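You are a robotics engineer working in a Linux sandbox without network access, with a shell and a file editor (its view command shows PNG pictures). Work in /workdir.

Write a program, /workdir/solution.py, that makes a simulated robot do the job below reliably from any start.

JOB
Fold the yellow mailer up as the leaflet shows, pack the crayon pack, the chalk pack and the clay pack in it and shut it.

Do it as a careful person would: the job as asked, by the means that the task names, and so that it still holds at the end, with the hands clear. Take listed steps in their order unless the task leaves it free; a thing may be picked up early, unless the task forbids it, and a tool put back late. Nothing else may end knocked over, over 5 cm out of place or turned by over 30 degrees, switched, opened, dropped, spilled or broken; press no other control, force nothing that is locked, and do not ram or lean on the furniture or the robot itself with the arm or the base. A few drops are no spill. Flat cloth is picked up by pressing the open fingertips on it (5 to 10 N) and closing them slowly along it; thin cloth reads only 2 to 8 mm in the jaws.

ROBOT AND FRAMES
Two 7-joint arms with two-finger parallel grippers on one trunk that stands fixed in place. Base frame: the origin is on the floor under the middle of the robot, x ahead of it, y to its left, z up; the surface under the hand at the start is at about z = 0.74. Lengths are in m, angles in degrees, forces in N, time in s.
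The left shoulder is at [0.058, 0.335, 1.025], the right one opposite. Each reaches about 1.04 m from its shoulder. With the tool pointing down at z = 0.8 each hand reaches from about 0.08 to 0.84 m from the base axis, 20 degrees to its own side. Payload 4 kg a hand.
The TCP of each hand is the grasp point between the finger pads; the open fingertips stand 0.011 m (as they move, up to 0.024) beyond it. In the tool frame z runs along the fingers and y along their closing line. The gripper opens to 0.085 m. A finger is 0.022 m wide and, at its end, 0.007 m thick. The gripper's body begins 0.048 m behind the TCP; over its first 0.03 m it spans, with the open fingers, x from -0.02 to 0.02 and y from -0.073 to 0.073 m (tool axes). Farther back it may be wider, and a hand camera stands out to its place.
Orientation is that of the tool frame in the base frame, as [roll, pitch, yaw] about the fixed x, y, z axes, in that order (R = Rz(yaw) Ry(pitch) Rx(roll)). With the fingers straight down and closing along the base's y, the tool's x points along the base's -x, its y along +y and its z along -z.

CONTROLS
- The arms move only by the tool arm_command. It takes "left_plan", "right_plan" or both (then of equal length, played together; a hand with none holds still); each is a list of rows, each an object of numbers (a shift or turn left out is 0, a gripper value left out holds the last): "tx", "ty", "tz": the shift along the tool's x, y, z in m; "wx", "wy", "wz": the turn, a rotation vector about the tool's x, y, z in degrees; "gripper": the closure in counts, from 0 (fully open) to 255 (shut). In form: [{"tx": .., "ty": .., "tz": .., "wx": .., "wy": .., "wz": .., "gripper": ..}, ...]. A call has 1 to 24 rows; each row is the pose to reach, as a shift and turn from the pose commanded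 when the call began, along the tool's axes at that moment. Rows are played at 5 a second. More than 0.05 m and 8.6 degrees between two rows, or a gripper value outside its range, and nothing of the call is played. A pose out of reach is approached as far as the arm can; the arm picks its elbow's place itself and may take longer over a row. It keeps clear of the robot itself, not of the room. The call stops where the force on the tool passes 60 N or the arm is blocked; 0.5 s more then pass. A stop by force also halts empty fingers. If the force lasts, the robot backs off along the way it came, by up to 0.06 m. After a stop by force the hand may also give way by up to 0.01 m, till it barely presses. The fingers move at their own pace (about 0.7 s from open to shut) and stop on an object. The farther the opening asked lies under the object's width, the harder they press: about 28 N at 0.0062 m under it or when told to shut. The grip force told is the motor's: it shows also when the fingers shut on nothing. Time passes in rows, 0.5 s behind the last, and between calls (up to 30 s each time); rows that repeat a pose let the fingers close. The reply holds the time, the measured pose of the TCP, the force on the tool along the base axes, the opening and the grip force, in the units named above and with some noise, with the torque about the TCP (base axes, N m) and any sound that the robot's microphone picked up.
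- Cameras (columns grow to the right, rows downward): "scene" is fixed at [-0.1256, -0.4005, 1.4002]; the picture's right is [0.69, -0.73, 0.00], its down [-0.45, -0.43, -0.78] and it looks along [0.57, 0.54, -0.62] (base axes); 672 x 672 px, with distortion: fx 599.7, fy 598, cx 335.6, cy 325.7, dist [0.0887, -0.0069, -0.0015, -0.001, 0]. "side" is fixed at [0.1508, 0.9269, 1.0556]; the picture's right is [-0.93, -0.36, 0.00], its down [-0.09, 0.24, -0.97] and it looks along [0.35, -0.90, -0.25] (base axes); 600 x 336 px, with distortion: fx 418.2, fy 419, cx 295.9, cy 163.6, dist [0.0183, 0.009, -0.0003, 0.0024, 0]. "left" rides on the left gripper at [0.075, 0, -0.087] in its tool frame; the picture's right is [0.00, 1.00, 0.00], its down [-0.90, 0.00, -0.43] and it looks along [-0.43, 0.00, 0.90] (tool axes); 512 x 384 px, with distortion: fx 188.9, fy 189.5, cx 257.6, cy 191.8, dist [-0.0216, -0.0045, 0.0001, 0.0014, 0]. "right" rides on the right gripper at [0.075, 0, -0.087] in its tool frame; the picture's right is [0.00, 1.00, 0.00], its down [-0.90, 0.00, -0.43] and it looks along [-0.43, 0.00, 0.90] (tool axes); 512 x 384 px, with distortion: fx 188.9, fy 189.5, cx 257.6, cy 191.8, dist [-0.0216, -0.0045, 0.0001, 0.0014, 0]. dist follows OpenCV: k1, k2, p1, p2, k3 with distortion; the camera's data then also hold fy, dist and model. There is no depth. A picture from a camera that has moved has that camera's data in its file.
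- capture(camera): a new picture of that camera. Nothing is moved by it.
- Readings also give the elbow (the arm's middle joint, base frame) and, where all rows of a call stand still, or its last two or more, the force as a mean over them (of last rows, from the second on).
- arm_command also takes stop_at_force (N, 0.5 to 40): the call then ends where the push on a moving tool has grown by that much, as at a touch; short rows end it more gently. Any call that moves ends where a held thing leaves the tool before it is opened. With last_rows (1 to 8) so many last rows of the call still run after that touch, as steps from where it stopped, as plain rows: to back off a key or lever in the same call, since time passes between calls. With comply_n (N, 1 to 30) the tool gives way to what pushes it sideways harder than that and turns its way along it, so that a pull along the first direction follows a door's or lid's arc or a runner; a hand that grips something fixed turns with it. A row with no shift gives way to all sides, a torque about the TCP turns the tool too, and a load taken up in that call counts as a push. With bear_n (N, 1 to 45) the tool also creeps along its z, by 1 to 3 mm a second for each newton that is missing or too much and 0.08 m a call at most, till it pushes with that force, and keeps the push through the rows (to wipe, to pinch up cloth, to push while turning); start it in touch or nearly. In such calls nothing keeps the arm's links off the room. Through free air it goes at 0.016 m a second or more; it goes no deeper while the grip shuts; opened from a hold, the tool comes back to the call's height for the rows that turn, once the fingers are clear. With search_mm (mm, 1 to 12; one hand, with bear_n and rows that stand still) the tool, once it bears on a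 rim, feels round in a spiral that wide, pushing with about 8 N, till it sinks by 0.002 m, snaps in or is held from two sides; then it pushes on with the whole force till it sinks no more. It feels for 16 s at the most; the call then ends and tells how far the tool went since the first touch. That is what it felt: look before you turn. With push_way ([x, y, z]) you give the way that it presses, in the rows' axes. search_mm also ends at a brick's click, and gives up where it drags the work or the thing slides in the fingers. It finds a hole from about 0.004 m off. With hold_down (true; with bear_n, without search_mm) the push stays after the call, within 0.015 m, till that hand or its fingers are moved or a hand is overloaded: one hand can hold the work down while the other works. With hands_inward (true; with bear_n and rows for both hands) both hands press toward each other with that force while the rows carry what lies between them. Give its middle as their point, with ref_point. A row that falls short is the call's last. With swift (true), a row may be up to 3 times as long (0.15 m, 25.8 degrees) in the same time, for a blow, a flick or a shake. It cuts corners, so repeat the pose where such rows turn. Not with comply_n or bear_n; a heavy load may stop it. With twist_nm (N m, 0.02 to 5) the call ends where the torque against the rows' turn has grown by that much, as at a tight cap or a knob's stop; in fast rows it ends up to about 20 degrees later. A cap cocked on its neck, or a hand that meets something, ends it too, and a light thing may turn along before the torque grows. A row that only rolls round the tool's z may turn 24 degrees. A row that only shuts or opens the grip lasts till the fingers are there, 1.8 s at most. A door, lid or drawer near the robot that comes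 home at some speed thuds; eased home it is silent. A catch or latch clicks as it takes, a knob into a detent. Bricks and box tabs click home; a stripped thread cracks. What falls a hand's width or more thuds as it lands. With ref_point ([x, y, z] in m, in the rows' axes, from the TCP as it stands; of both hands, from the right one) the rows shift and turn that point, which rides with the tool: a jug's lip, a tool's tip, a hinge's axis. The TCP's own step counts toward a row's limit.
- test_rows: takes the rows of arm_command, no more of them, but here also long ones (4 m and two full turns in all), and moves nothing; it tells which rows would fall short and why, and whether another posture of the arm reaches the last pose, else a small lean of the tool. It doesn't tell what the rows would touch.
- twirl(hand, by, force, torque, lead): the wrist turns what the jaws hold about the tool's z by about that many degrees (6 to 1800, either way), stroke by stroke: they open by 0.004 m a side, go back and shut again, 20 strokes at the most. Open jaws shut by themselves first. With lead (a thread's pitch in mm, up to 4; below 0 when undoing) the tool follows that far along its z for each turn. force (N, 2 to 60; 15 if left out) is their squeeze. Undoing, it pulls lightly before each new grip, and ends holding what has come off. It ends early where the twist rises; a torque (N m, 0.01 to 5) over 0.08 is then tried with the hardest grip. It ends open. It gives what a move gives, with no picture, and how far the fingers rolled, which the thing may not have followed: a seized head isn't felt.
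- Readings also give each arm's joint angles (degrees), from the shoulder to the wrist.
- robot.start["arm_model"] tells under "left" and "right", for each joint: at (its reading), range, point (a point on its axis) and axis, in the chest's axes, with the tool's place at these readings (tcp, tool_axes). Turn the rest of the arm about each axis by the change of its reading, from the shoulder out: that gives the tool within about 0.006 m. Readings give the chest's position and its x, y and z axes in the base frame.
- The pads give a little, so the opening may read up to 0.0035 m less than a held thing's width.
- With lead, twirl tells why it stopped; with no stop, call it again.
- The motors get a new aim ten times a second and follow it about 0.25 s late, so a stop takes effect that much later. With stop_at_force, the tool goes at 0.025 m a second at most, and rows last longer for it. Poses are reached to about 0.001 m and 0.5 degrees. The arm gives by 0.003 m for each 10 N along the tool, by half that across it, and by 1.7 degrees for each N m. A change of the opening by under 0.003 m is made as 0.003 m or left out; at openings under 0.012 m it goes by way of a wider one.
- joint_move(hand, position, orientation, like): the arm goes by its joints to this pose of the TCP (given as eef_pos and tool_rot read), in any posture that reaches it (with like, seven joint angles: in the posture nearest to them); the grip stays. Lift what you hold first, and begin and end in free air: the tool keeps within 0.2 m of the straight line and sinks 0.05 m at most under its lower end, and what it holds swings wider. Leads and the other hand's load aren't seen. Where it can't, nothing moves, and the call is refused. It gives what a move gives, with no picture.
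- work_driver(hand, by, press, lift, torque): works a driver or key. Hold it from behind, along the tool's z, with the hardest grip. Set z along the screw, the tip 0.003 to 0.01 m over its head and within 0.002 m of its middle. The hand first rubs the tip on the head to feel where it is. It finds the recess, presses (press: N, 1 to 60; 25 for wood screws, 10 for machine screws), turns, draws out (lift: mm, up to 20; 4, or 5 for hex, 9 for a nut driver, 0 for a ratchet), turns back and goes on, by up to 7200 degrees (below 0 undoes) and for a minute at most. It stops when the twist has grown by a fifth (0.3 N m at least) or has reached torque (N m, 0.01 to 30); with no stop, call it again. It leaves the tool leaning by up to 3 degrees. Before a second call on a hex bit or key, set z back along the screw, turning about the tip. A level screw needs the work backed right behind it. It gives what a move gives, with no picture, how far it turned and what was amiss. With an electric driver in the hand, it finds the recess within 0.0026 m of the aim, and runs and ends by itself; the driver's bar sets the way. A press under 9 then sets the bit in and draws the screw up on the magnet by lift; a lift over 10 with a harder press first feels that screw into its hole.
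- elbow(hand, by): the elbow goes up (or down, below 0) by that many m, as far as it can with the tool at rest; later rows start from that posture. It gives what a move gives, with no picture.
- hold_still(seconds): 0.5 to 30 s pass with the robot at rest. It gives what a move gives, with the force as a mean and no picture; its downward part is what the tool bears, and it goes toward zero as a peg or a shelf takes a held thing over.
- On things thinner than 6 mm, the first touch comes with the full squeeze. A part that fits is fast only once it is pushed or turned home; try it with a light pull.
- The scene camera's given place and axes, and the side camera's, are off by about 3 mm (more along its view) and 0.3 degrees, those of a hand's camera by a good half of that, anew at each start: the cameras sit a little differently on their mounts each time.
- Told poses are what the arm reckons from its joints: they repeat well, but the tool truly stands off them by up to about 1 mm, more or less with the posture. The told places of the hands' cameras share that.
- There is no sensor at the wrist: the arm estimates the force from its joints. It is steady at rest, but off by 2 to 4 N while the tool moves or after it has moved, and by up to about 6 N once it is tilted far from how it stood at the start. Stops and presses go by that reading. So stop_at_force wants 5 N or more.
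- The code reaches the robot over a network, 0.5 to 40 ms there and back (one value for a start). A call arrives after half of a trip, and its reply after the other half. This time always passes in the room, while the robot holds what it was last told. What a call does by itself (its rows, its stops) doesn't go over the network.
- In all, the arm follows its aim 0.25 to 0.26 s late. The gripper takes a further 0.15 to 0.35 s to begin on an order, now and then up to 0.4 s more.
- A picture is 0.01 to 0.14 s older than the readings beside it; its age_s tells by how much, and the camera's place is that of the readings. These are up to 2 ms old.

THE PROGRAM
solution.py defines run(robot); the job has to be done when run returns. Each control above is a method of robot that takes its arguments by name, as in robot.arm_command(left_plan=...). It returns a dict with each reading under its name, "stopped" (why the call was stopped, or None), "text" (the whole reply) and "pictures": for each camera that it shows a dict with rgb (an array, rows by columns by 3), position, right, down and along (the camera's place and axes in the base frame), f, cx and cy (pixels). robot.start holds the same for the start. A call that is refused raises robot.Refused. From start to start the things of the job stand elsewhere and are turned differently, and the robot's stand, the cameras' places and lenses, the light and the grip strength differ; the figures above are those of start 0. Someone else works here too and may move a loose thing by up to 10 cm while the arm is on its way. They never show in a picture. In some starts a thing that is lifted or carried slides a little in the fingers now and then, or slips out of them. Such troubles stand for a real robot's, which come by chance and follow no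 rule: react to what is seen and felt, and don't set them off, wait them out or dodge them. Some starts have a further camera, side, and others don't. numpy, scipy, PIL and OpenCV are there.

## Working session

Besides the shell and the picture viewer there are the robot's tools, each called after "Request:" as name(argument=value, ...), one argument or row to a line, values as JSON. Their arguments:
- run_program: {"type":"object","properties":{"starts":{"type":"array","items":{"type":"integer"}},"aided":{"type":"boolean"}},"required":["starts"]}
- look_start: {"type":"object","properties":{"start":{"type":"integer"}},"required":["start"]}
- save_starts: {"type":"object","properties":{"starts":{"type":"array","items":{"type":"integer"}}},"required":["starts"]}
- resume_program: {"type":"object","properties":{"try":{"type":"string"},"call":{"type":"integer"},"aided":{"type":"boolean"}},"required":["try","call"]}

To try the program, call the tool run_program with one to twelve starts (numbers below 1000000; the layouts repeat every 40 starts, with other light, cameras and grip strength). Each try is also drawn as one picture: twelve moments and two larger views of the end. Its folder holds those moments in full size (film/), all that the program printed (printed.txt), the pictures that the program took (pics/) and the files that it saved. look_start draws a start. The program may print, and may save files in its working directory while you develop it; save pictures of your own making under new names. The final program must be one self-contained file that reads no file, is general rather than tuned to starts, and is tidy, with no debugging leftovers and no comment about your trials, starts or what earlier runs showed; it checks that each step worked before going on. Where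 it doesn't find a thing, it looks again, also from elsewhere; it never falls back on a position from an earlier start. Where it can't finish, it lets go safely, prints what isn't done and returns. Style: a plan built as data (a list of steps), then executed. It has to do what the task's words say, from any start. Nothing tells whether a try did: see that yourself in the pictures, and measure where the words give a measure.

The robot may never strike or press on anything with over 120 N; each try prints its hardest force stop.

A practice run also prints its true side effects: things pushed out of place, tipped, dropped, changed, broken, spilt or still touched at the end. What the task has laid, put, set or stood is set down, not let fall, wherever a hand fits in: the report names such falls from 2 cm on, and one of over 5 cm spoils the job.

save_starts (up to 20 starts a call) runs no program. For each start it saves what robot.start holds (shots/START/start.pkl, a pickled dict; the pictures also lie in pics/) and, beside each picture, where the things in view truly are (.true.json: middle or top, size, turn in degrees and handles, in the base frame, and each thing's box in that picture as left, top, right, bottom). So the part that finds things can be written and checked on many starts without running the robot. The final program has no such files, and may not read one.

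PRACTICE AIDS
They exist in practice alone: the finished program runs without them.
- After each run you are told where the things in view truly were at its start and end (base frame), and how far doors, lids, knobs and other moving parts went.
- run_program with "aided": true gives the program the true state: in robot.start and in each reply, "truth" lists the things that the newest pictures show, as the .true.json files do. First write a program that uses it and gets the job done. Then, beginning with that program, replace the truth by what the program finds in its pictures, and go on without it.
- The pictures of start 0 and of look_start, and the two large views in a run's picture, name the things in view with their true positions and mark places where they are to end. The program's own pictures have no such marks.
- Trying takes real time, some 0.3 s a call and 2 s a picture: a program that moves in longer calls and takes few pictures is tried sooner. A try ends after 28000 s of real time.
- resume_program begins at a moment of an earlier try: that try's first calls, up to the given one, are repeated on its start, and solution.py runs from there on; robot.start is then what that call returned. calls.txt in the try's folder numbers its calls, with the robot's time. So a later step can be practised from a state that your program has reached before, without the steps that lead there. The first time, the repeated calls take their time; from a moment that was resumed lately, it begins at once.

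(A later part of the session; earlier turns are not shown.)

View /workdir/v/leaf.png

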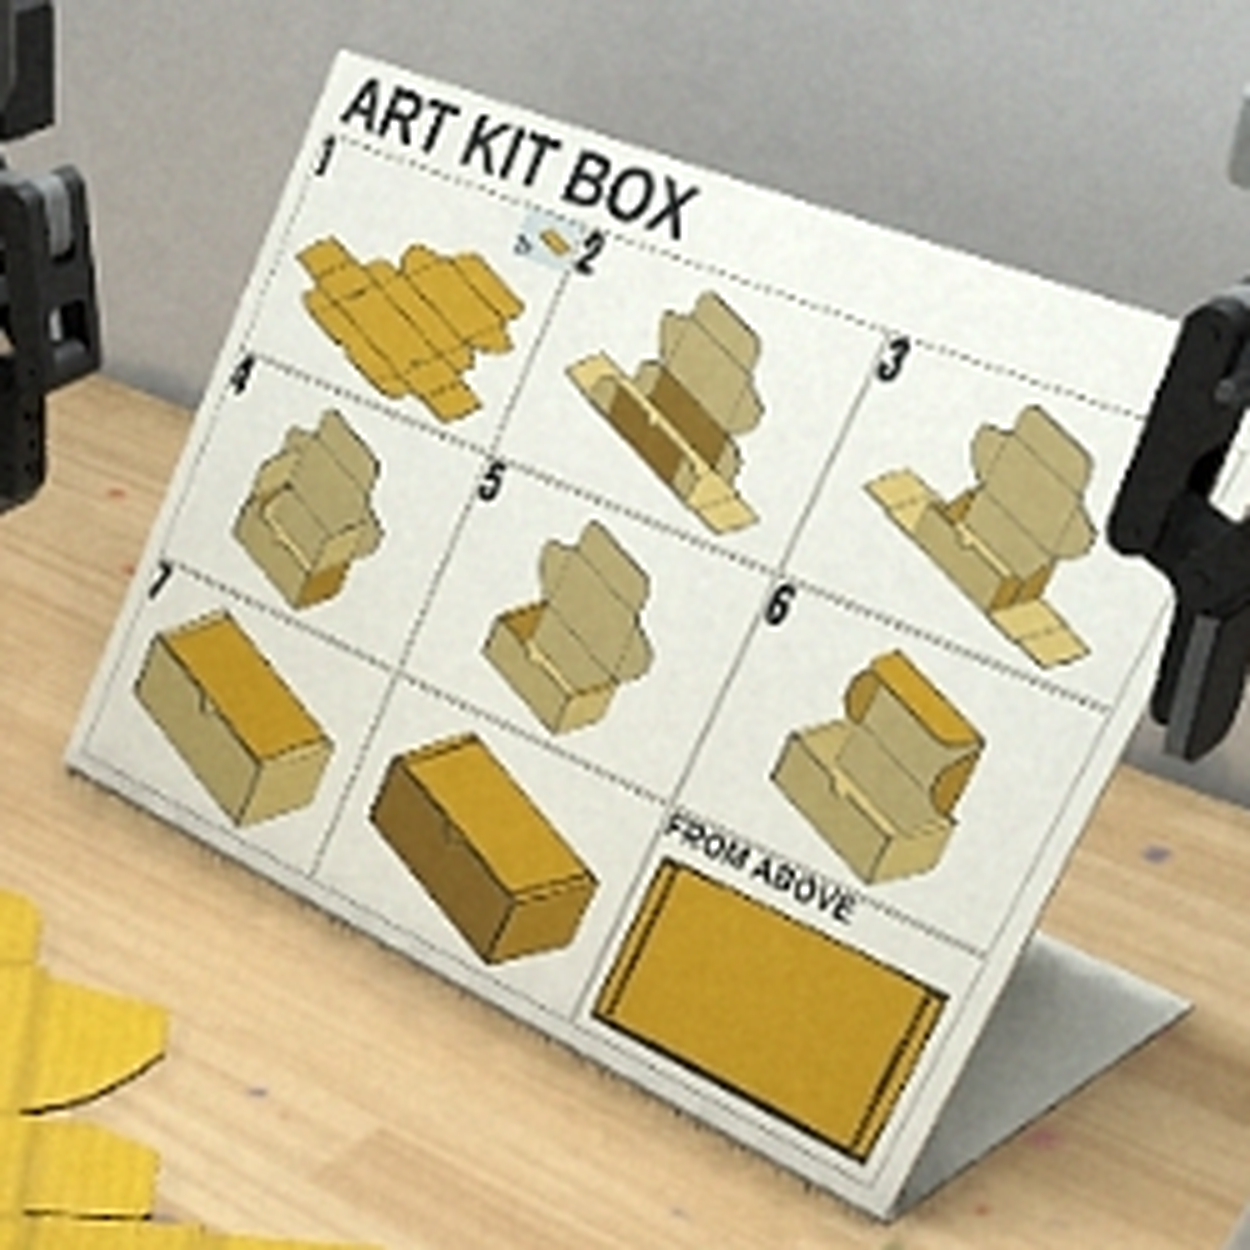

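View /workdir/v/blank.png

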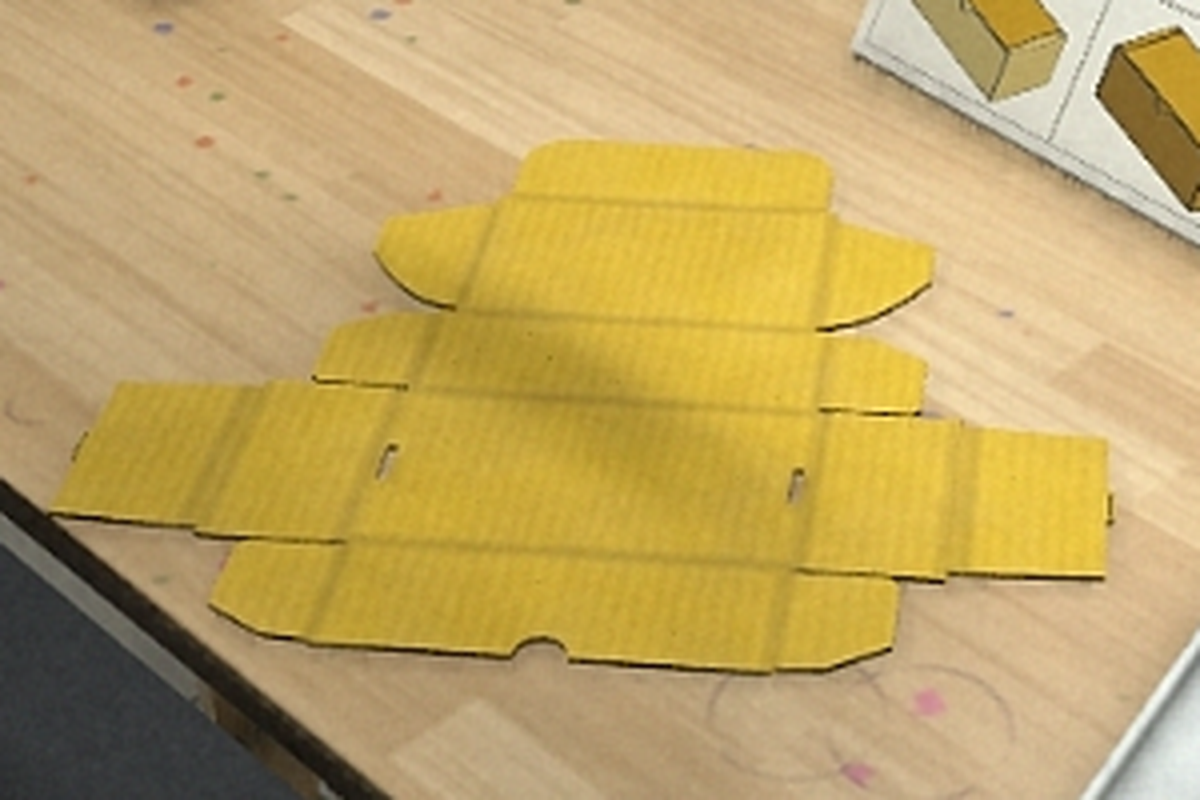

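```bash
cd /workdir; python3 -c "import mujoco; print(mujoco.__version__)"; which gcc g++ cc
cat > tools/common.py <<'EOF'
import pickle, json, numpy as np, cv2
from PIL import Image
def load(s):
    d=pickle.load(open(f'/workdir/shots/{s}/start.pkl','rb'))
    T={}
    for c in ['scene','left','right','side']:
        try:
            for t in json.load(open(f'/workdir/shots/{s}/pics/000_{c}.true.json'))['things']: T[t['name']]=t
        except Exception as e: pass
    return d,T
def project(cam,P):
    P=np.asarray(P,float)
    d=P-np.asarray(cam['position'])
    z=d@np.asarray(cam['along']); x=d@np.asarray(cam['right'])/z; y=d@np.asarray(cam['down'])/z
    k1,k2,p1,p2,k3=cam.get('dist',[0]*5)
    r2=x*x+y*y; k=1+k1*r2+k2*r2*r2+k3*r2**3
    xd=x*k+2*p1*x*y+p2*(r2+2*x*x); yd=y*k+p1*(r2+2*y*y)+2*p2*x*y
    return np.stack([cam['f']*xd+cam['cx'],cam.get('fy',cam['f'])*yd+cam['cy']],-1)
def rectify(cam,c,yaw,z,ur,vr,res):
    u=np.arange(ur[0],ur[1],res); v=np.arange(vr[1],vr[0],-res)
    U,V=np.meshgrid(u,v); a=np.radians(yaw)
    P=np.stack([c[0]+U*np.cos(a)-V*np.sin(a),c[1]+U*np.sin(a)+V*np.cos(a),U*0+z],-1)
    q=project(cam,P).astype(np.float32)
    return cv2.remap(cam['rgb'],q[...,0],q[...,1],cv2.INTER_CUBIC)
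EOF
python3 -c "
import sys; sys.path.insert(0,'tools')
from common import *
names=set()
for s in range(40):
    d,T=load(s); names|=set(T)
print(sorted(names))
# local coordinates of pivots
acc={}
for s in range(40):
    d,T=load(s); m=T['yellow mailer']; 
    a=np.radians(m['yaw']); R=np.array([[np.cos(a),-np.sin(a),0],[np.sin(a),np.cos(a),0],[0,0,1]])
    for k,t in T.items():
        if 'pivot' in t:
            acc.setdefault(k,[]).append(np.r_[(np.array(t['pivot'])-m['centre'])@R,(np.array(t['centre'])-m['centre'])@R, np.array(t['axis'])@R, t['now'], t['shut_open']])
np.set_printoptions(precision=4,suppress=True,linewidth=200)
for k,v in acc.items(): print(k,len(v),np.mean(v,0))
ims=[]
for s in range(40):
    d,T=load(s); ims.append(cv2.resize(d['pictures']['scene']['rgb'],(336,336),interpolation=cv2.INTER_AREA))
for j in range(2):
    Image.fromarray(np.vstack([np.hstack(ims[j*20+i*5:j*20+i*5+5]) for i in range(4)])).save(f'v/all{j}.png')
"
```

```text
3.10.0
['art goods tray', 'blue lead', 'blue plug', 'chalk pack', 'clay pack', 'crayon pack', 'green lead', 'green plug', 'mailer leaflet', 'yellow mailer', 'yellow mailer back wall', 'yellow mailer front wall', 'yellow mailer inside', 'yellow mailer left back ear', 'yellow mailer left front ear', 'yellow mailer left inner wall', 'yellow mailer left lid wing', 'yellow mailer left outer wall', 'yellow mailer left wall top', 'yellow mailer lid', 'yellow mailer right back ear', 'yellow mailer right front ear', 'yellow mailer right inner wall', 'yellow mailer right lid wing', 'yellow mailer right outer wall', 'yellow mailer right wall top', 'yellow mailer tuck flap']
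yellow mailer lid 36 [-0.0001  0.1081  0.     -0.      0.1554  0.      1.0001 -0.0004  0.      0.     90.      0.    ]
yellow mailer right lid wing 22 [ 0.082   0.1537  0.      0.1034  0.1553  0.     -0.0004 -1.      0.      0.     90.      0.    ]
yellow mailer back wall 38 [-0.      0.049   0.      0.      0.0787  0.      1.     -0.0004  0.      0.     90.      0.    ]
yellow mailer right back ear 20 [ 0.09    0.0791  0.      0.1112  0.0768  0.     -0.0016 -1.      0.      0.     90.      0.    ]
yellow mailer tuck flap 30 [-0.      0.2025  0.     -0.      0.2286  0.      1.0001 -0.0002  0.      0.     90.      0.    ]
yellow mailer right outer wall 8 [ 0.0934 -0.0002  0.      0.123  -0.      0.      0.0013 -0.9994  0.      0.     90.      0.    ]
yellow mailer left lid wing 33 [-0.0822  0.1539  0.     -0.1035  0.1555  0.      0.0004  0.9999  0.      0.     90.      0.    ]
yellow mailer left back ear 35 [-0.09    0.0792  0.     -0.1113  0.0771  0.      0.001   1.      0.      0.     90.      0.    ]
yellow mailer right wall top 5 [ 0.1525  0.0001  0.      0.156   0.0003  0.      0.0009 -0.9988  0.      0.     90.      0.    ]
yellow mailer right inner wall 5 [ 0.1592  0.0003  0.      0.1879  0.0003  0.     -0.0004 -0.999   0.      0.     90.      0.    ]
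yellow mailer left outer wall 24 [-0.0934 -0.0001  0.     -0.1231  0.0001  0.     -0.0008  0.9998  0.      0.     90.      0.    ]
yellow mailer left wall top 19 [-0.1524  0.      0.     -0.156   0.0002  0.     -0.0007  0.9999  0.      0.     90.      0.    ]
yellow mailer right front ear 3 [ 0.0902 -0.0789  0.      0.1112 -0.0768  0.      0.002  -0.9987  0.      0.     90.      0.    ]
yellow mailer left inner wall 11 [-0.1591  0.0001  0.     -0.1878 -0.0001  0.     -0.0012  0.9999  0.      0.     90.      0.    ]
yellow mailer left front ear 8 [-0.0898 -0.0793  0.     -0.1112 -0.0771  0.     -0.0029  0.9986  0.      0.     90.      0.    ]
yellow mailer front wall 7 [-0.0002 -0.0489  0.      0.0002 -0.0783  0.     -0.9991 -0.001   0.      0.     90.      0.    ]which: no gcc in (/usr/local/sbin:/usr/local/bin:/usr/sbin:/usr/bin:/sbin:/bin)
which: no g++ in (/usr/local/sbin:/usr/local/bin:/usr/sbin:/usr/bin:/sbin:/bin)
which: no cc in (/usr/local/sbin:/usr/local/bin:/usr/sbin:/usr/bin:/sbin:/bin)
```

View /workdir/v/all0.png

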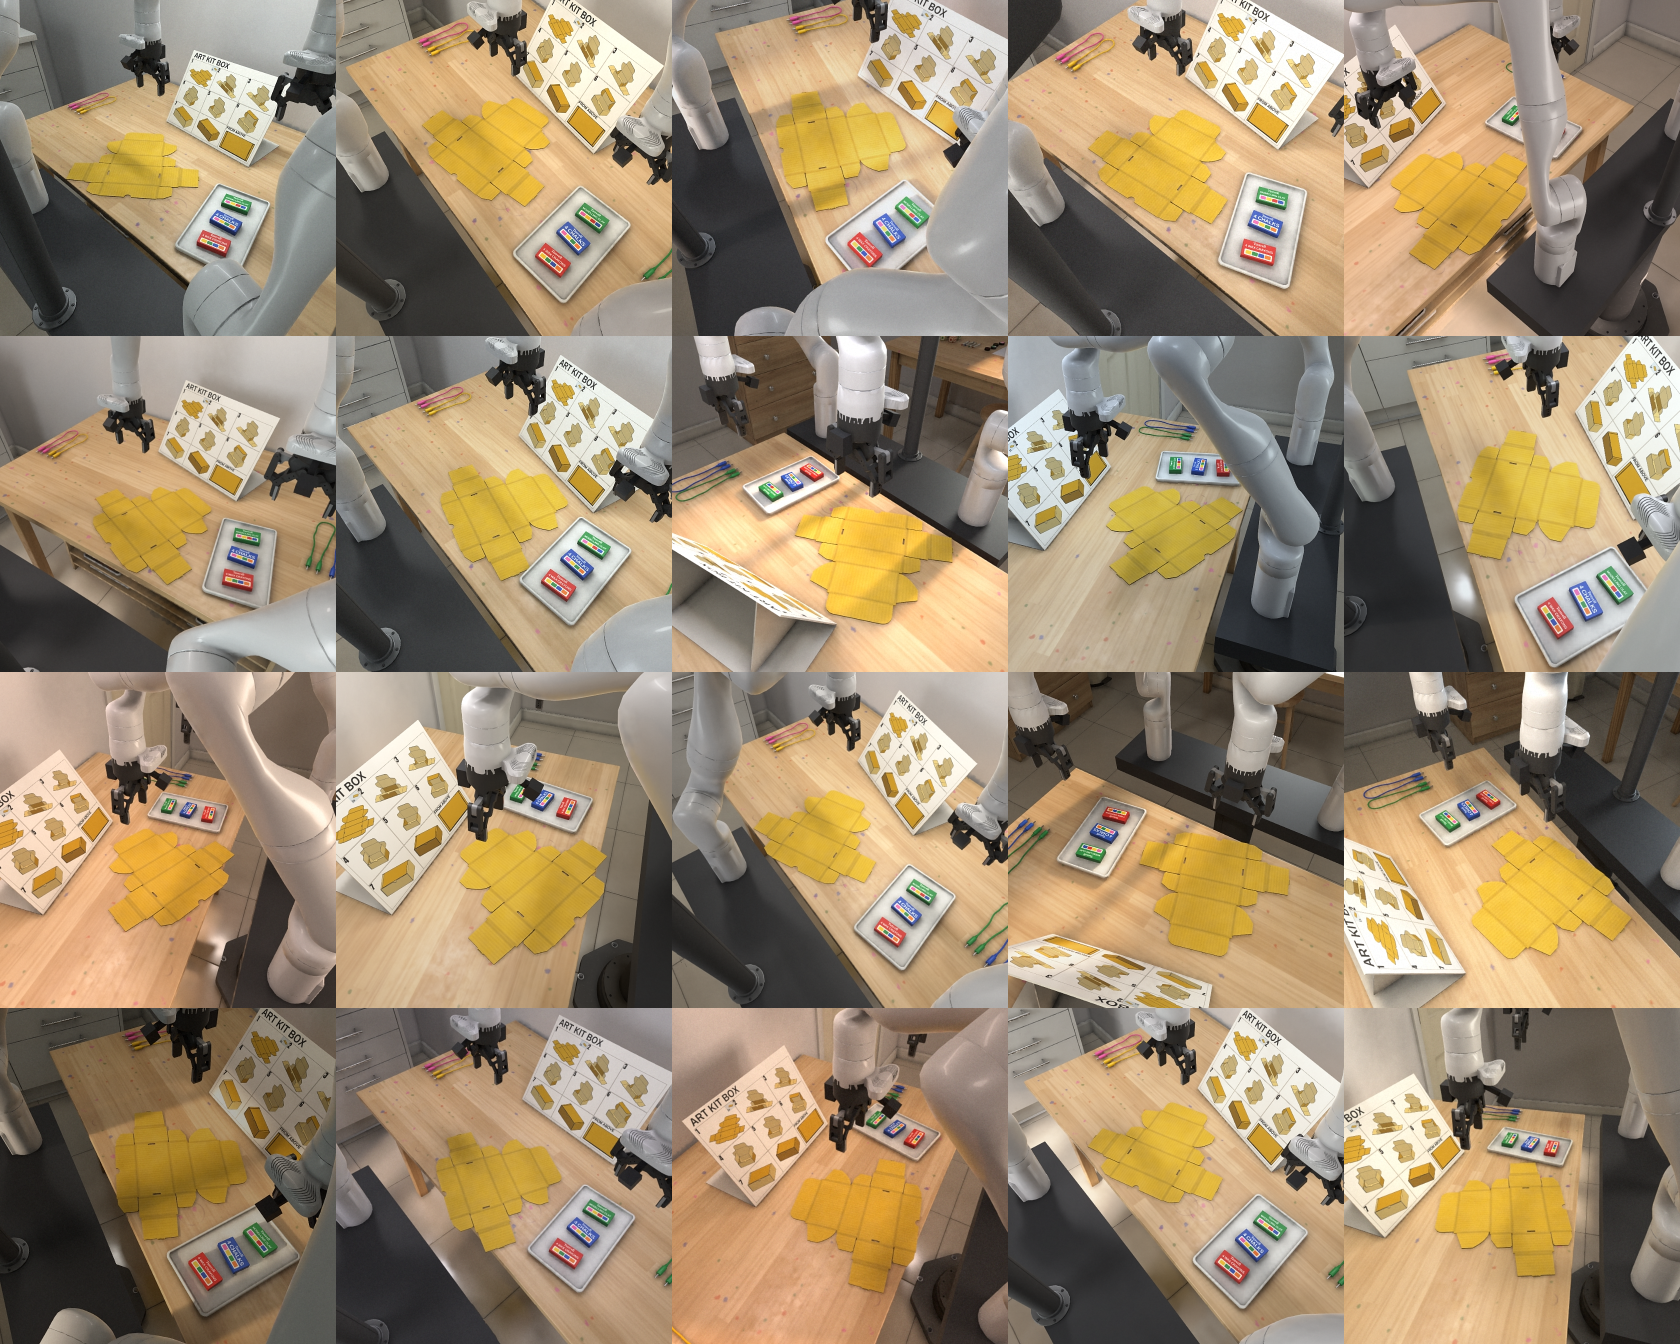

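View /workdir/v/all1.png

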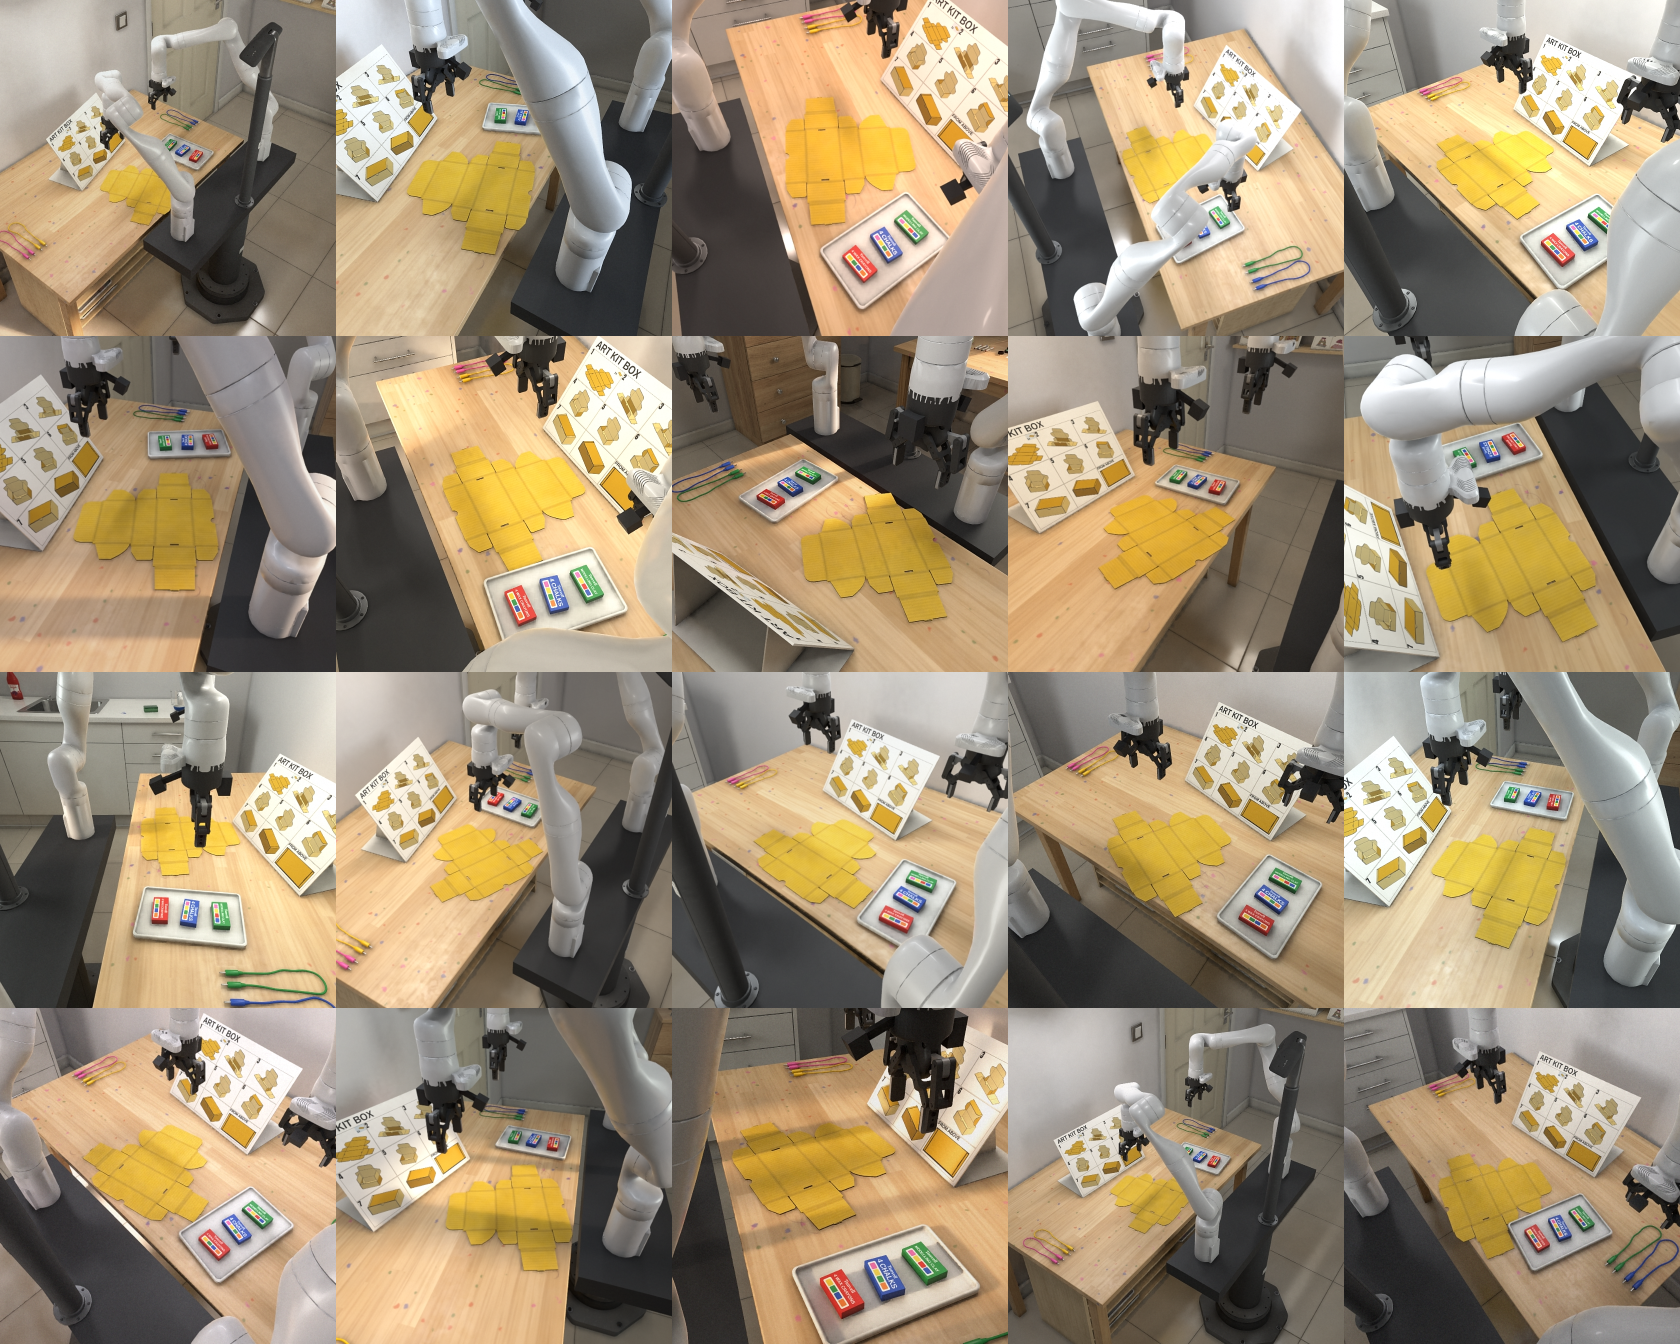

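```bash
cd /workdir; cat > tools/avg.py <<'EOF'
import sys; sys.path.insert(0,'tools')
from common import *
res=0.0004
ur=(-0.26,0.26); vr=(-0.14,0.29)
ref=None; acc=[]
for s in [1,3,22,29,13,19,9,7,25,26,18,14,6,2,17,35,11]:
    d,T=load(s); m=T['yellow mailer']
    im=rectify(d['pictures']['scene'],m['centre'],m['yaw'],0.7428,ur,vr,res).astype(np.float32)
    y=(im[...,1]-im[...,2])/(im[...,1]+1)
    y=cv2.GaussianBlur(y,(0,0),3)
    if ref is None: ref=y; W=np.eye(2,3,dtype=np.float32)
    else:
        W=np.eye(2,3,dtype=np.float32)
        try: cc,W=cv2.findTransformECC(np.clip(ref,0.35,0.6),np.clip(y,0.35,0.6),W,cv2.MOTION_AFFINE,(3,100,1e-6),None,5)
        except Exception as e: print(s,'fail'); continue
        print(s,cc,W.ravel().round(4))
    acc.append((im,W))
Wm=np.mean([W for _,W in acc],0); Wm=np.vstack([Wm,[0,0,1]])
out=[]
for im,W in acc:
    W2=(np.vstack([W,[0,0,1]])@np.linalg.inv(Wm))[:2]
    o=cv2.warpAffine(im,W2,im.shape[1::-1],flags=cv2.INTER_LINEAR+cv2.WARP_INVERSE_MAP)
    out.append(o/o[500:900,500:800].mean((0,1))*[220,185,50])
o=np.clip(np.median(out,0),0,255).astype(np.uint8)
np.save('v/avg.npy',o)
for u in np.arange(-0.25,0.26,0.01):
    x=int(round((u-ur[0])/res)); big=round(u*100)%5==0
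    o[:,x]=(o[:,x]*(0.5 if big else 0.88)).astype(np.uint8)
    if big: cv2.putText(o,f'{u*1000:.0f}',(x,12),0,0.45,(0,0,255))
for v in np.arange(-0.13,0.29,0.01):
    y=int(round((vr[1]-v)/res)); big=round(v*100)%5==0
    o[y]=(o[y]*(0.5 if big else 0.88)).astype(np.uint8)
    if big: cv2.putText(o,f'{v*1000:.0f}',(0,y),0,0.45,(0,0,255))
Image.fromarray(o).save('v/avg.png')
EOF
python3 tools/avg.py; python3 -c "
import sys; sys.path.insert(0,'tools')
from common import *
for s in range(40):
    d,T=load(s)
    print(s,T.get('mailer leaflet'),T.get('art goods tray'),d['left_eef_pos'],d['right_eef_pos'],d['left_tool_rot'],d['chest position']) if 'mailer leaflet' in T or s<3 else None
" | cut -c1-600 | head -12
```

```text
3 0.9757068734007284 [ 0.9896  0.0057  2.0219 -0.0052  0.9925 -0.4816]
22 0.9687404020131672 [ 9.96800e-01 -9.50000e-03  1.85037e+01  6.50000e-03  9.92800e-01
 -7.74180e+00]
29 0.967959629779401 [ 9.99100e-01  3.90000e-03  1.13985e+01 -1.10000e-03  1.00010e+00
 -1.16796e+01]
13 0.9775512124705157 [ 9.94800e-01  7.00000e-04  1.38246e+01 -1.40000e-03  9.98800e-01
 -1.79922e+01]
19 0.9715248126349131 [ 0.9949  0.013   6.3239 -0.0112  0.9918  9.2103]
9 0.9482704662871442 [ 0.9998  0.     -5.4575 -0.0092  0.9927 -0.0504]
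7 0.9740766806122714 [ 9.84100e-01  1.58000e-02  3.37721e+01 -1.29000e-02  9.87900e-01
 -3.44990e+00]
25 0.9786754502146267 [ 1.00510e+00  1.04000e-02  1.04728e+01 -1.02000e-02  9.98400e-01
 -3.32870e+00]
26 0.9714557344460237 [ 9.9800e-01 -1.0800e-02  2.1007e+00  5.9000e-03  9.9830e-01 -7.2314e+00]
18 0.9643395431036385 [ 9.83700e-01 -2.10000e-03  1.63062e+01  4.50000e-03  9.89600e-01
 -1.63760e+00]
14 0.9695430913734252 [ 9.9610e-01 -3.0000e-04  1.9825e+01  7.0000e-04  9.9880e-01 -1.0822e+00]
6 0.9733690064055395 [ 0.9902  0.0124  1.6199 -0.0116  0.9926  7.3697]
2 0.9588878255305314 [ 1.00180e+00 -3.90000e-03 -1.09636e+01 -1.30000e-03  9.94200e-01
  1.18858e+01]
17 0.9716535878483845 [ 9.96300e-01  2.00000e-03  1.43999e+01 -5.10000e-03  9.94500e-01
  5.88830e+00]
35 0.9711720803863939 [ 9.8330e-01 -5.0000e-03  4.6536e+01 -1.0000e-04  9.8890e-01  2.8824e+00]
11 0.9721789709292668 [ 0.9897  0.0072 -7.1746 -0.012   0.9929  5.8425]
0 None None [0.4829, 0.2494, 0.9965] [0.4998, -0.2134, 1.0496] [180.0, 0.0, 180.0] [0.0, 0.0001, 1.0249]
1 None {'name': 'art goods tray', 'centre': [0.391, -0.155, 0.747], 'size': [0.17, 0.28, 0.015], 'yaw': -82.0, 'tilt': 0, 'foot_top_z': [0.74, 0.755], 'box': [258, 135, 366, 162]} [0.4785, 0.2572, 1.0005] [0.5218, -0.1527, 0.9778] [-180.0, 0.0, -180.0] [0.0001, -0.0001, 1.0248]
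2 {'name': 'mailer leaflet', 'centre': [0.725, 0.226, 0.873], 'size': [0.42, 0.193, 0.265], 'yaw': -72.0, 'tilt': 0, 'foot_top_z': [0.74, 1.005], 'box': [353, 80, 537, 232]} {'name': 'art goods tray', 'centre': [0.387, -0.151, 0.747], 'size': [0.17, 0.28, 0.015], 'yaw': -75.0, 'tilt': 0, 'foot_top_z': [0.74, 0.755], 'box': [218, 234, 420, 316]} [0.4925, 0.2298, 1.0581] [0.4979, -0.2176, 1.0394] [-180.0, 0.0, 180.0] [-0.0001, 0.0001, 1.0248]
6 {'name': 'mailer leaflet', 'centre': [0.73, 0.152, 0.873], 'size': [0.42, 0.193, 0.265], 'yaw': -97.0, 'tilt': 0, 'foot_top_z': [0.74, 1.005], 'box': [-19, 65, 222, 273]} {'name': 'art goods tray', 'centre': [0.438, -0.135, 0.747], 'size': [0.17, 0.28, 0.015], 'yaw': -82.0, 'tilt': 0, 'foot_top_z': [0.74, 0.755], 'box': [239, 157, 357, 184]} [0.5075, 0.1941, 1.0482] [0.5149, -0.1746, 0.9948] [-179.9, 0.2, -179.8] [-0.0001, 0.0001, 1.0249]
12 {'name': 'mailer leaflet', 'centre': [0.749, 0.254, 0.873], 'size': [0.42, 0.193, 0.265], 'yaw': -102.0, 'tilt': 0, 'foot_top_z': [0.74, 1.005], 'box': [86, 67, 287, 215]} {'name': 'art goods tray', 'centre': [0.395, -0.112, 0.747], 'size': [0.17, 0.28, 0.015], 'yaw': -79.0, 'tilt': 0, 'foot_top_z': [0.74, 0.755], 'box': [333, 153, 448, 185]} [0.5006, 0.3364, 1.0314] [0.5262, -0.1338, 0.9955] [180.0, 0.0, -179.9] [-0.0001, 0.0001, 1.0248]
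19 {'name': 'mailer leaflet', 'centre': [0.773, 0.128, 0.873], 'size': [0.42, 0.193, 0.265], 'yaw': -99.0, 'tilt': 0, 'foot_top_z': [0.74, 1.005], 'box': [152, 114, 263, 213]} None [0.5023, 0.2057, 0.9965] [0.4822, -0.2505, 1.073] [-179.9, 0.0, -180.0] [0.0002, 0.0001, 1.0248]
21 {'name': 'mailer leaflet', 'centre': [0.763, 0.209, 0.873], 'size': [0.42, 0.193, 0.265], 'yaw': -77.0, 'tilt': 0, 'foot_top_z': [0.74, 1.005], 'box': [414, 59, 614, 245]} {'name': 'art goods tray', 'centre': [0.433, -0.164, 0.747], 'size': [0.17, 0.28, 0.015], 'yaw': -69.0, 'tilt': 0, 'foot_top_z': [0.74, 0.755], 'box': [247, 238, 448, 334]} [0.5065, 0.1965, 1.0053] [0.5047, -0.2012, 1.0364] [-180.0, 0.0, 180.0] [0.0001, -0.0, 1.0249]
22 {'name': 'mailer leaflet', 'centre': [0.742, 0.196, 0.873], 'size': [0.42, 0.193, 0.265], 'yaw': -80.0, 'tilt': 0, 'foot_top_z': [0.74, 1.005], 'box': [36, 55, 234, 251]} None [0.5252, 0.2628, 1.0093] [0.4927, -0.2303, 1.0599] [180.0, 0.0, 180.0] [-0.0001, -0.0002, 1.0248]
24 {'name': 'mailer leaflet', 'centre': [0.74, 0.187, 0.873], 'size': [0.42, 0.193, 0.265], 'yaw': -97.0, 'tilt': 0, 'foot_top_z': [0.74, 1.005], 'box': [84, 86, 241, 230]} None [0.4937, 0.2278, 0.9911] [0.5142, -0.1759, 1.0376] [-180.0, 0.0, 180.0] [-0.0, 0.0, 1.0247]
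25 {'name': 'mailer leaflet', 'centre': [0.715, 0.124, 0.873], 'size': [0.42, 0.193, 0.265], 'yaw': -84.0, 'tilt': 0, 'foot_top_z': [0.74, 1.005], 'box': [310, 67, 479, 210]} {'name': 'art goods tray', 'centre': [0.395, -0.261, 0.747], 'size': [0.17, 0.28, 0.015], 'yaw': -69.0, 'tilt': 0, 'foot_top_z': [0.74, 0.755], 'box': [259, 223, 452, 330]} [0.5334, 0.105, 0.9851] [0.4436, -0.3136, 1.0499] [-180.0, 0.0, -179.9] [0.0001, 0.0, 1.0248]
29 {'name': 'mailer leaflet', 'centre': [0.739, 0.198, 0.873], 'size': [0.42, 0.193, 0.265], 'yaw': -81.0, 'tilt': 0, 'foot_top_z': [0.74, 1.005], 'box': [317, 99, 443, 209]} {'name': 'art goods tray', 'centre': [0.372, -0.162, 0.747], 'size': [0.17, 0.28, 0.015], 'yaw': -81.0, 'tilt': 0, 'foot_top_z': [0.74, 0.755], 'box': [235, 215, 374, 267]} [0.5632, 0.2753, 0.9742] [0.5117, -0.1838, 1.0282] [179.9, 0.0, -179.9] [-0.0003, -0.0, 1.025]
32 {'name': 'mailer leaflet', 'centre': [0.728, 0.193, 0.873], 'size': [0.42, 0.193, 0.265], 'yaw': -102.0, 'tilt': 0, 'foot_top_z': [0.74, 1.005], 'box': [-19, 73, 206, 316]} {'name': 'art goods tray', 'centre': [0.389, -0.158, 0.747], 'size': [0.17, 0.28, 0.015], 'yaw': -85.0, 'tilt': 0, 'foot_top_z': [0.74, 0.755], 'box': [242, 158, 359, 187]} [0.4837, 0.2471, 1.051] [0.5035, -0.2051, 1.0368] [-180.0, 0.0, -180.0] [-0.0, 0.0, 1.025]
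```

View /workdir/v/avg.png

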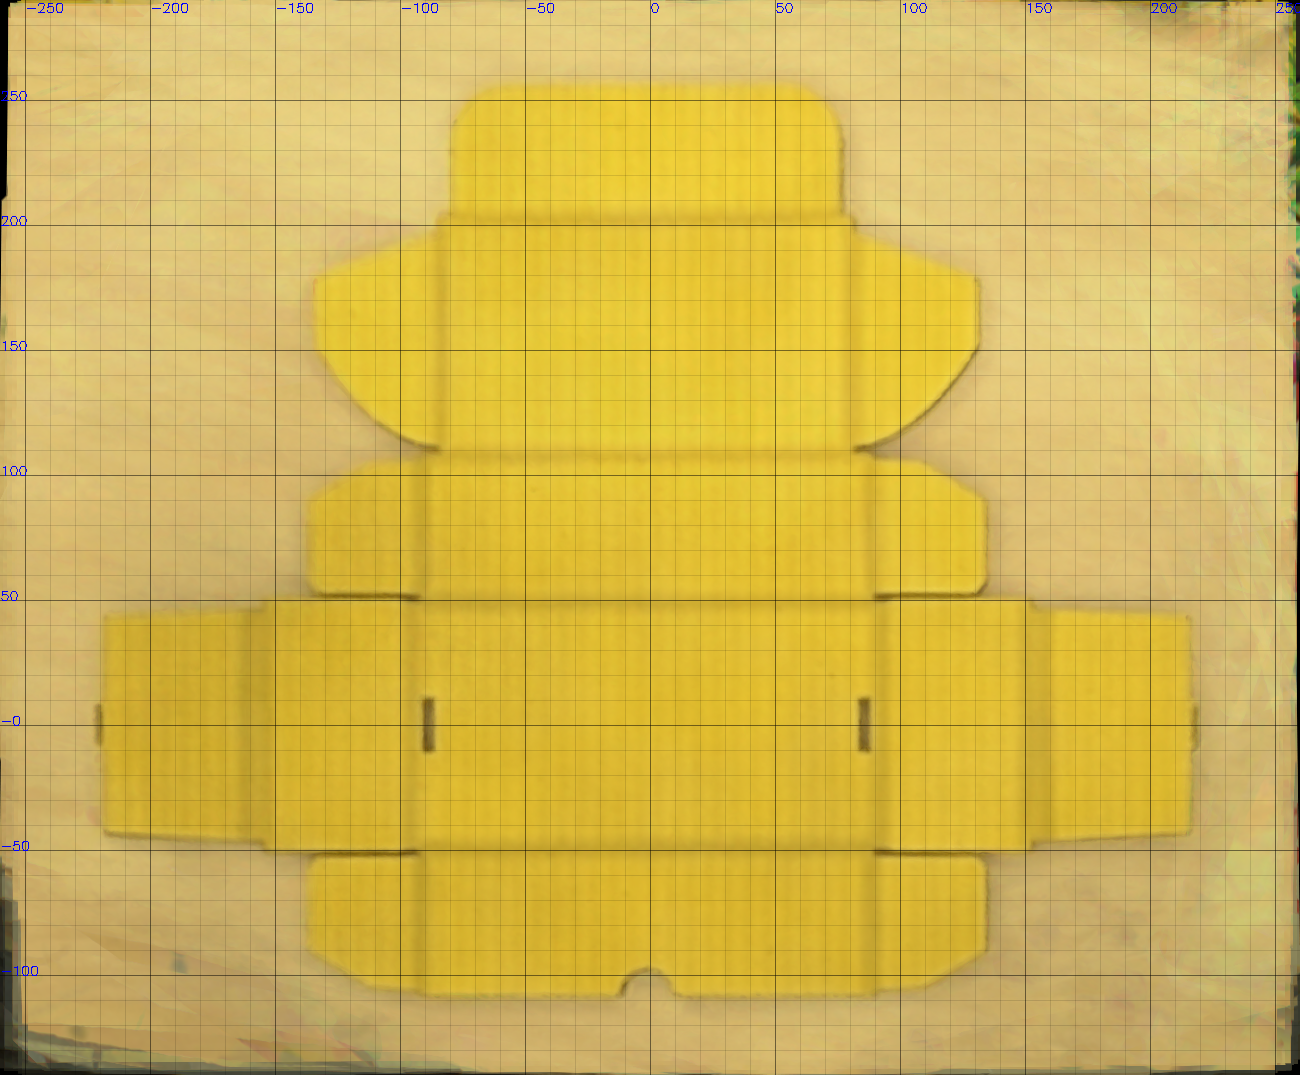

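```bash
cd /workdir
mkdir -p dev; cat > dev/lib.py <<'EOF'
import time, json, pickle
import numpy as np, cv2
from scipy.spatial.transform import Rotation as Rot, Slerp
from PIL import Image
np.set_printoptions(precision=4, suppress=True, linewidth=200)
A=np.array
def unit(v): v=A(v,float); return v/np.linalg.norm(v)
def rot(axis,deg): return Rot.from_rotvec(unit(axis)*np.radians(deg)).as_matrix()
def frame(z,x):
    z=unit(z); x=A(x,float); x=unit(x-z*(x@z)); return np.stack([x,np.cross(z,x),z],1)
DOWN=np.diag([-1.,1,-1])
class Bot:
    def __init__(s,robot):
        s.r=robot; s.last=robot.start; s.cmd={}; s.T={}; s.n=0
        for h in ('left','right'): s.sync(h)
        s.absorb(robot.start)
    def absorb(s,rep):
        s.last={**s.last,**rep}
        tr=rep.get('truth')
        if tr:
            for t in (tr['things'] if isinstance(tr,dict) else tr): s.T[t['name']]=t
            s.fresh=[t['name'] for t in (tr['things'] if isinstance(tr,dict) else tr)]
        return rep
    def meas(s,h): return A(s.last[h+'_eef_pos'],float),Rot.from_euler('xyz',s.last[h+'_tool_rot'],degrees=True).as_matrix()
    def force(s,h): return A(s.last[h+'_ft_force'],float)
    def sync(s,h): s.cmd[h]=s.meas(h)
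    def rows(s,h,poses):
        p0,R0=s.cmd[h]; out=[]
        for p,R,g in poses:
            t=R0.T@(p-p0); w=np.degrees(Rot.from_matrix(R0.T@R).as_rotvec())
            row=dict(tx=t[0],ty=t[1],tz=t[2],wx=w[0],wy=w[1],wz=w[2]); row={k:float(v) for k,v in row.items()}
            if g is not None: row['gripper']=float(g)
            out.append(row)
        return out
    def play(s,plans,**kw):
        n=max(len(v) for v in plans.values())
        plans={h:v+[v[-1]]*(n-len(v)) for h,v in plans.items()}
        for i in range(0,n,20):
            part={h:v[i:i+20] for h,v in plans.items()}
            rep=s.absorb(s.r.arm_command(**{h+'_plan':s.rows(h,v) for h,v in part.items()},**kw))
            for h,v in part.items(): s.cmd[h]=v[-1][:2]
            if rep['stopped']:
                print('STOP',rep['stopped'])
                for h in part: s.sync(h)
                break
        return rep
    def dense(s,h,way,step=0.04,turn=8.):
        p0,R0=s.cmd[h]; out=[]
        for w in way:
            p,R=A(w[0],float),w[1]; g=w[2] if len(w)>2 else None
            rv=Rot.from_matrix(R0.T@R).as_rotvec()
            n=max(1,int(np.ceil(max(np.linalg.norm(p-p0)/step,np.degrees(np.linalg.norm(rv))/turn)-1e-6)))
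            for k in range(1,n+1): out.append((p0+(p-p0)*k/n,R0@Rot.from_rotvec(rv*k/n).as_matrix(),g))
            p0,R0=p,R
        return out
    def go(s,h,*way,step=0.04,turn=8.,**kw): return s.play({h:s.dense(h,way,step,turn)},**kw)
    def go2(s,L,R,step=0.04,turn=8.,**kw): return s.play({'left':s.dense('left',L,step,turn),'right':s.dense('right',R,step,turn)},**kw)
    def cap(s,c):
        return s.absorb(s.r.capture(camera=c))['pictures'][c]
    def show(s,tag,h=None):
        for k in ([h] if h else ['left','right']):
            p,R=s.meas(k); print(f"[{s.last['time']:.1f}] {tag} {k}: p",p,'err',(p-s.cmd[k][0])*1000,'F',s.force(k),'open',s.last[k+'_opening'],'q',s.last[k+'_joint angles'])
    def angles(s,tag=''):
        m=s.T['yellow mailer']
        print(f"[{s.last['time']:.1f}] {tag}",m['centre'],m['yaw'],m['tilt'],{k[14:]:t['now'] for k,t in s.T.items() if 'now' in t and k in s.fresh and abs(t['now'])>0.5})
    def box(s):
        m=s.T['yellow mailer']; return A([m['centre'][0],m['centre'][1],0.74]),rot([0,0,1],m['yaw'])
EOF
cat > dev/e1.py <<'EOF'
def run(robot):
    b=Bot(robot); print(type(robot.start.get('truth')), str(robot.start.get('truth'))[:300])
    print([a for a in dir(robot) if not a.startswith('_')])
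    t=time.time()
    # leaflet close up
    R=frame([0.75,0,-0.66],[-0.66,0,-0.75])
    rep=b.go('left',([0.52,0.2,0.99],R)); print(rep['text'],list(rep['pictures']),list(rep),time.time()-t)
    b.cap('left'); 
    b.go('left',([0.58,0.27,0.99],R)); b.cap('left')
    b.go('left',([0.58,0.12,0.96],R)); b.cap('left')
    o,B=b.box()
    def P(u,v,z): return o+B@A([u,v,z])/1000
    Rd=frame([0,0,-1],-B[:,1])
    b.go('left',(P(0,0,150),Rd,255)); b.cap('left'); b.show('closed')
    b.go('left',(P(0,0,40),Rd,255)); b.show('above','left')
    for z in [30,29,28,27,26,25,24,23]:
        b.go('left',(P(0,0,z),Rd),(P(0,0,z),Rd),(P(0,0,z),Rd)); b.show(f'z{z}','left')
    b.cap('left'); b.cap('side'); b.cap('scene'); b.angles()
    print(b.last['text'],time.time()-t)
EOF
cat dev/lib.py dev/e1.py > solution.py
```

```text
(no output)
```

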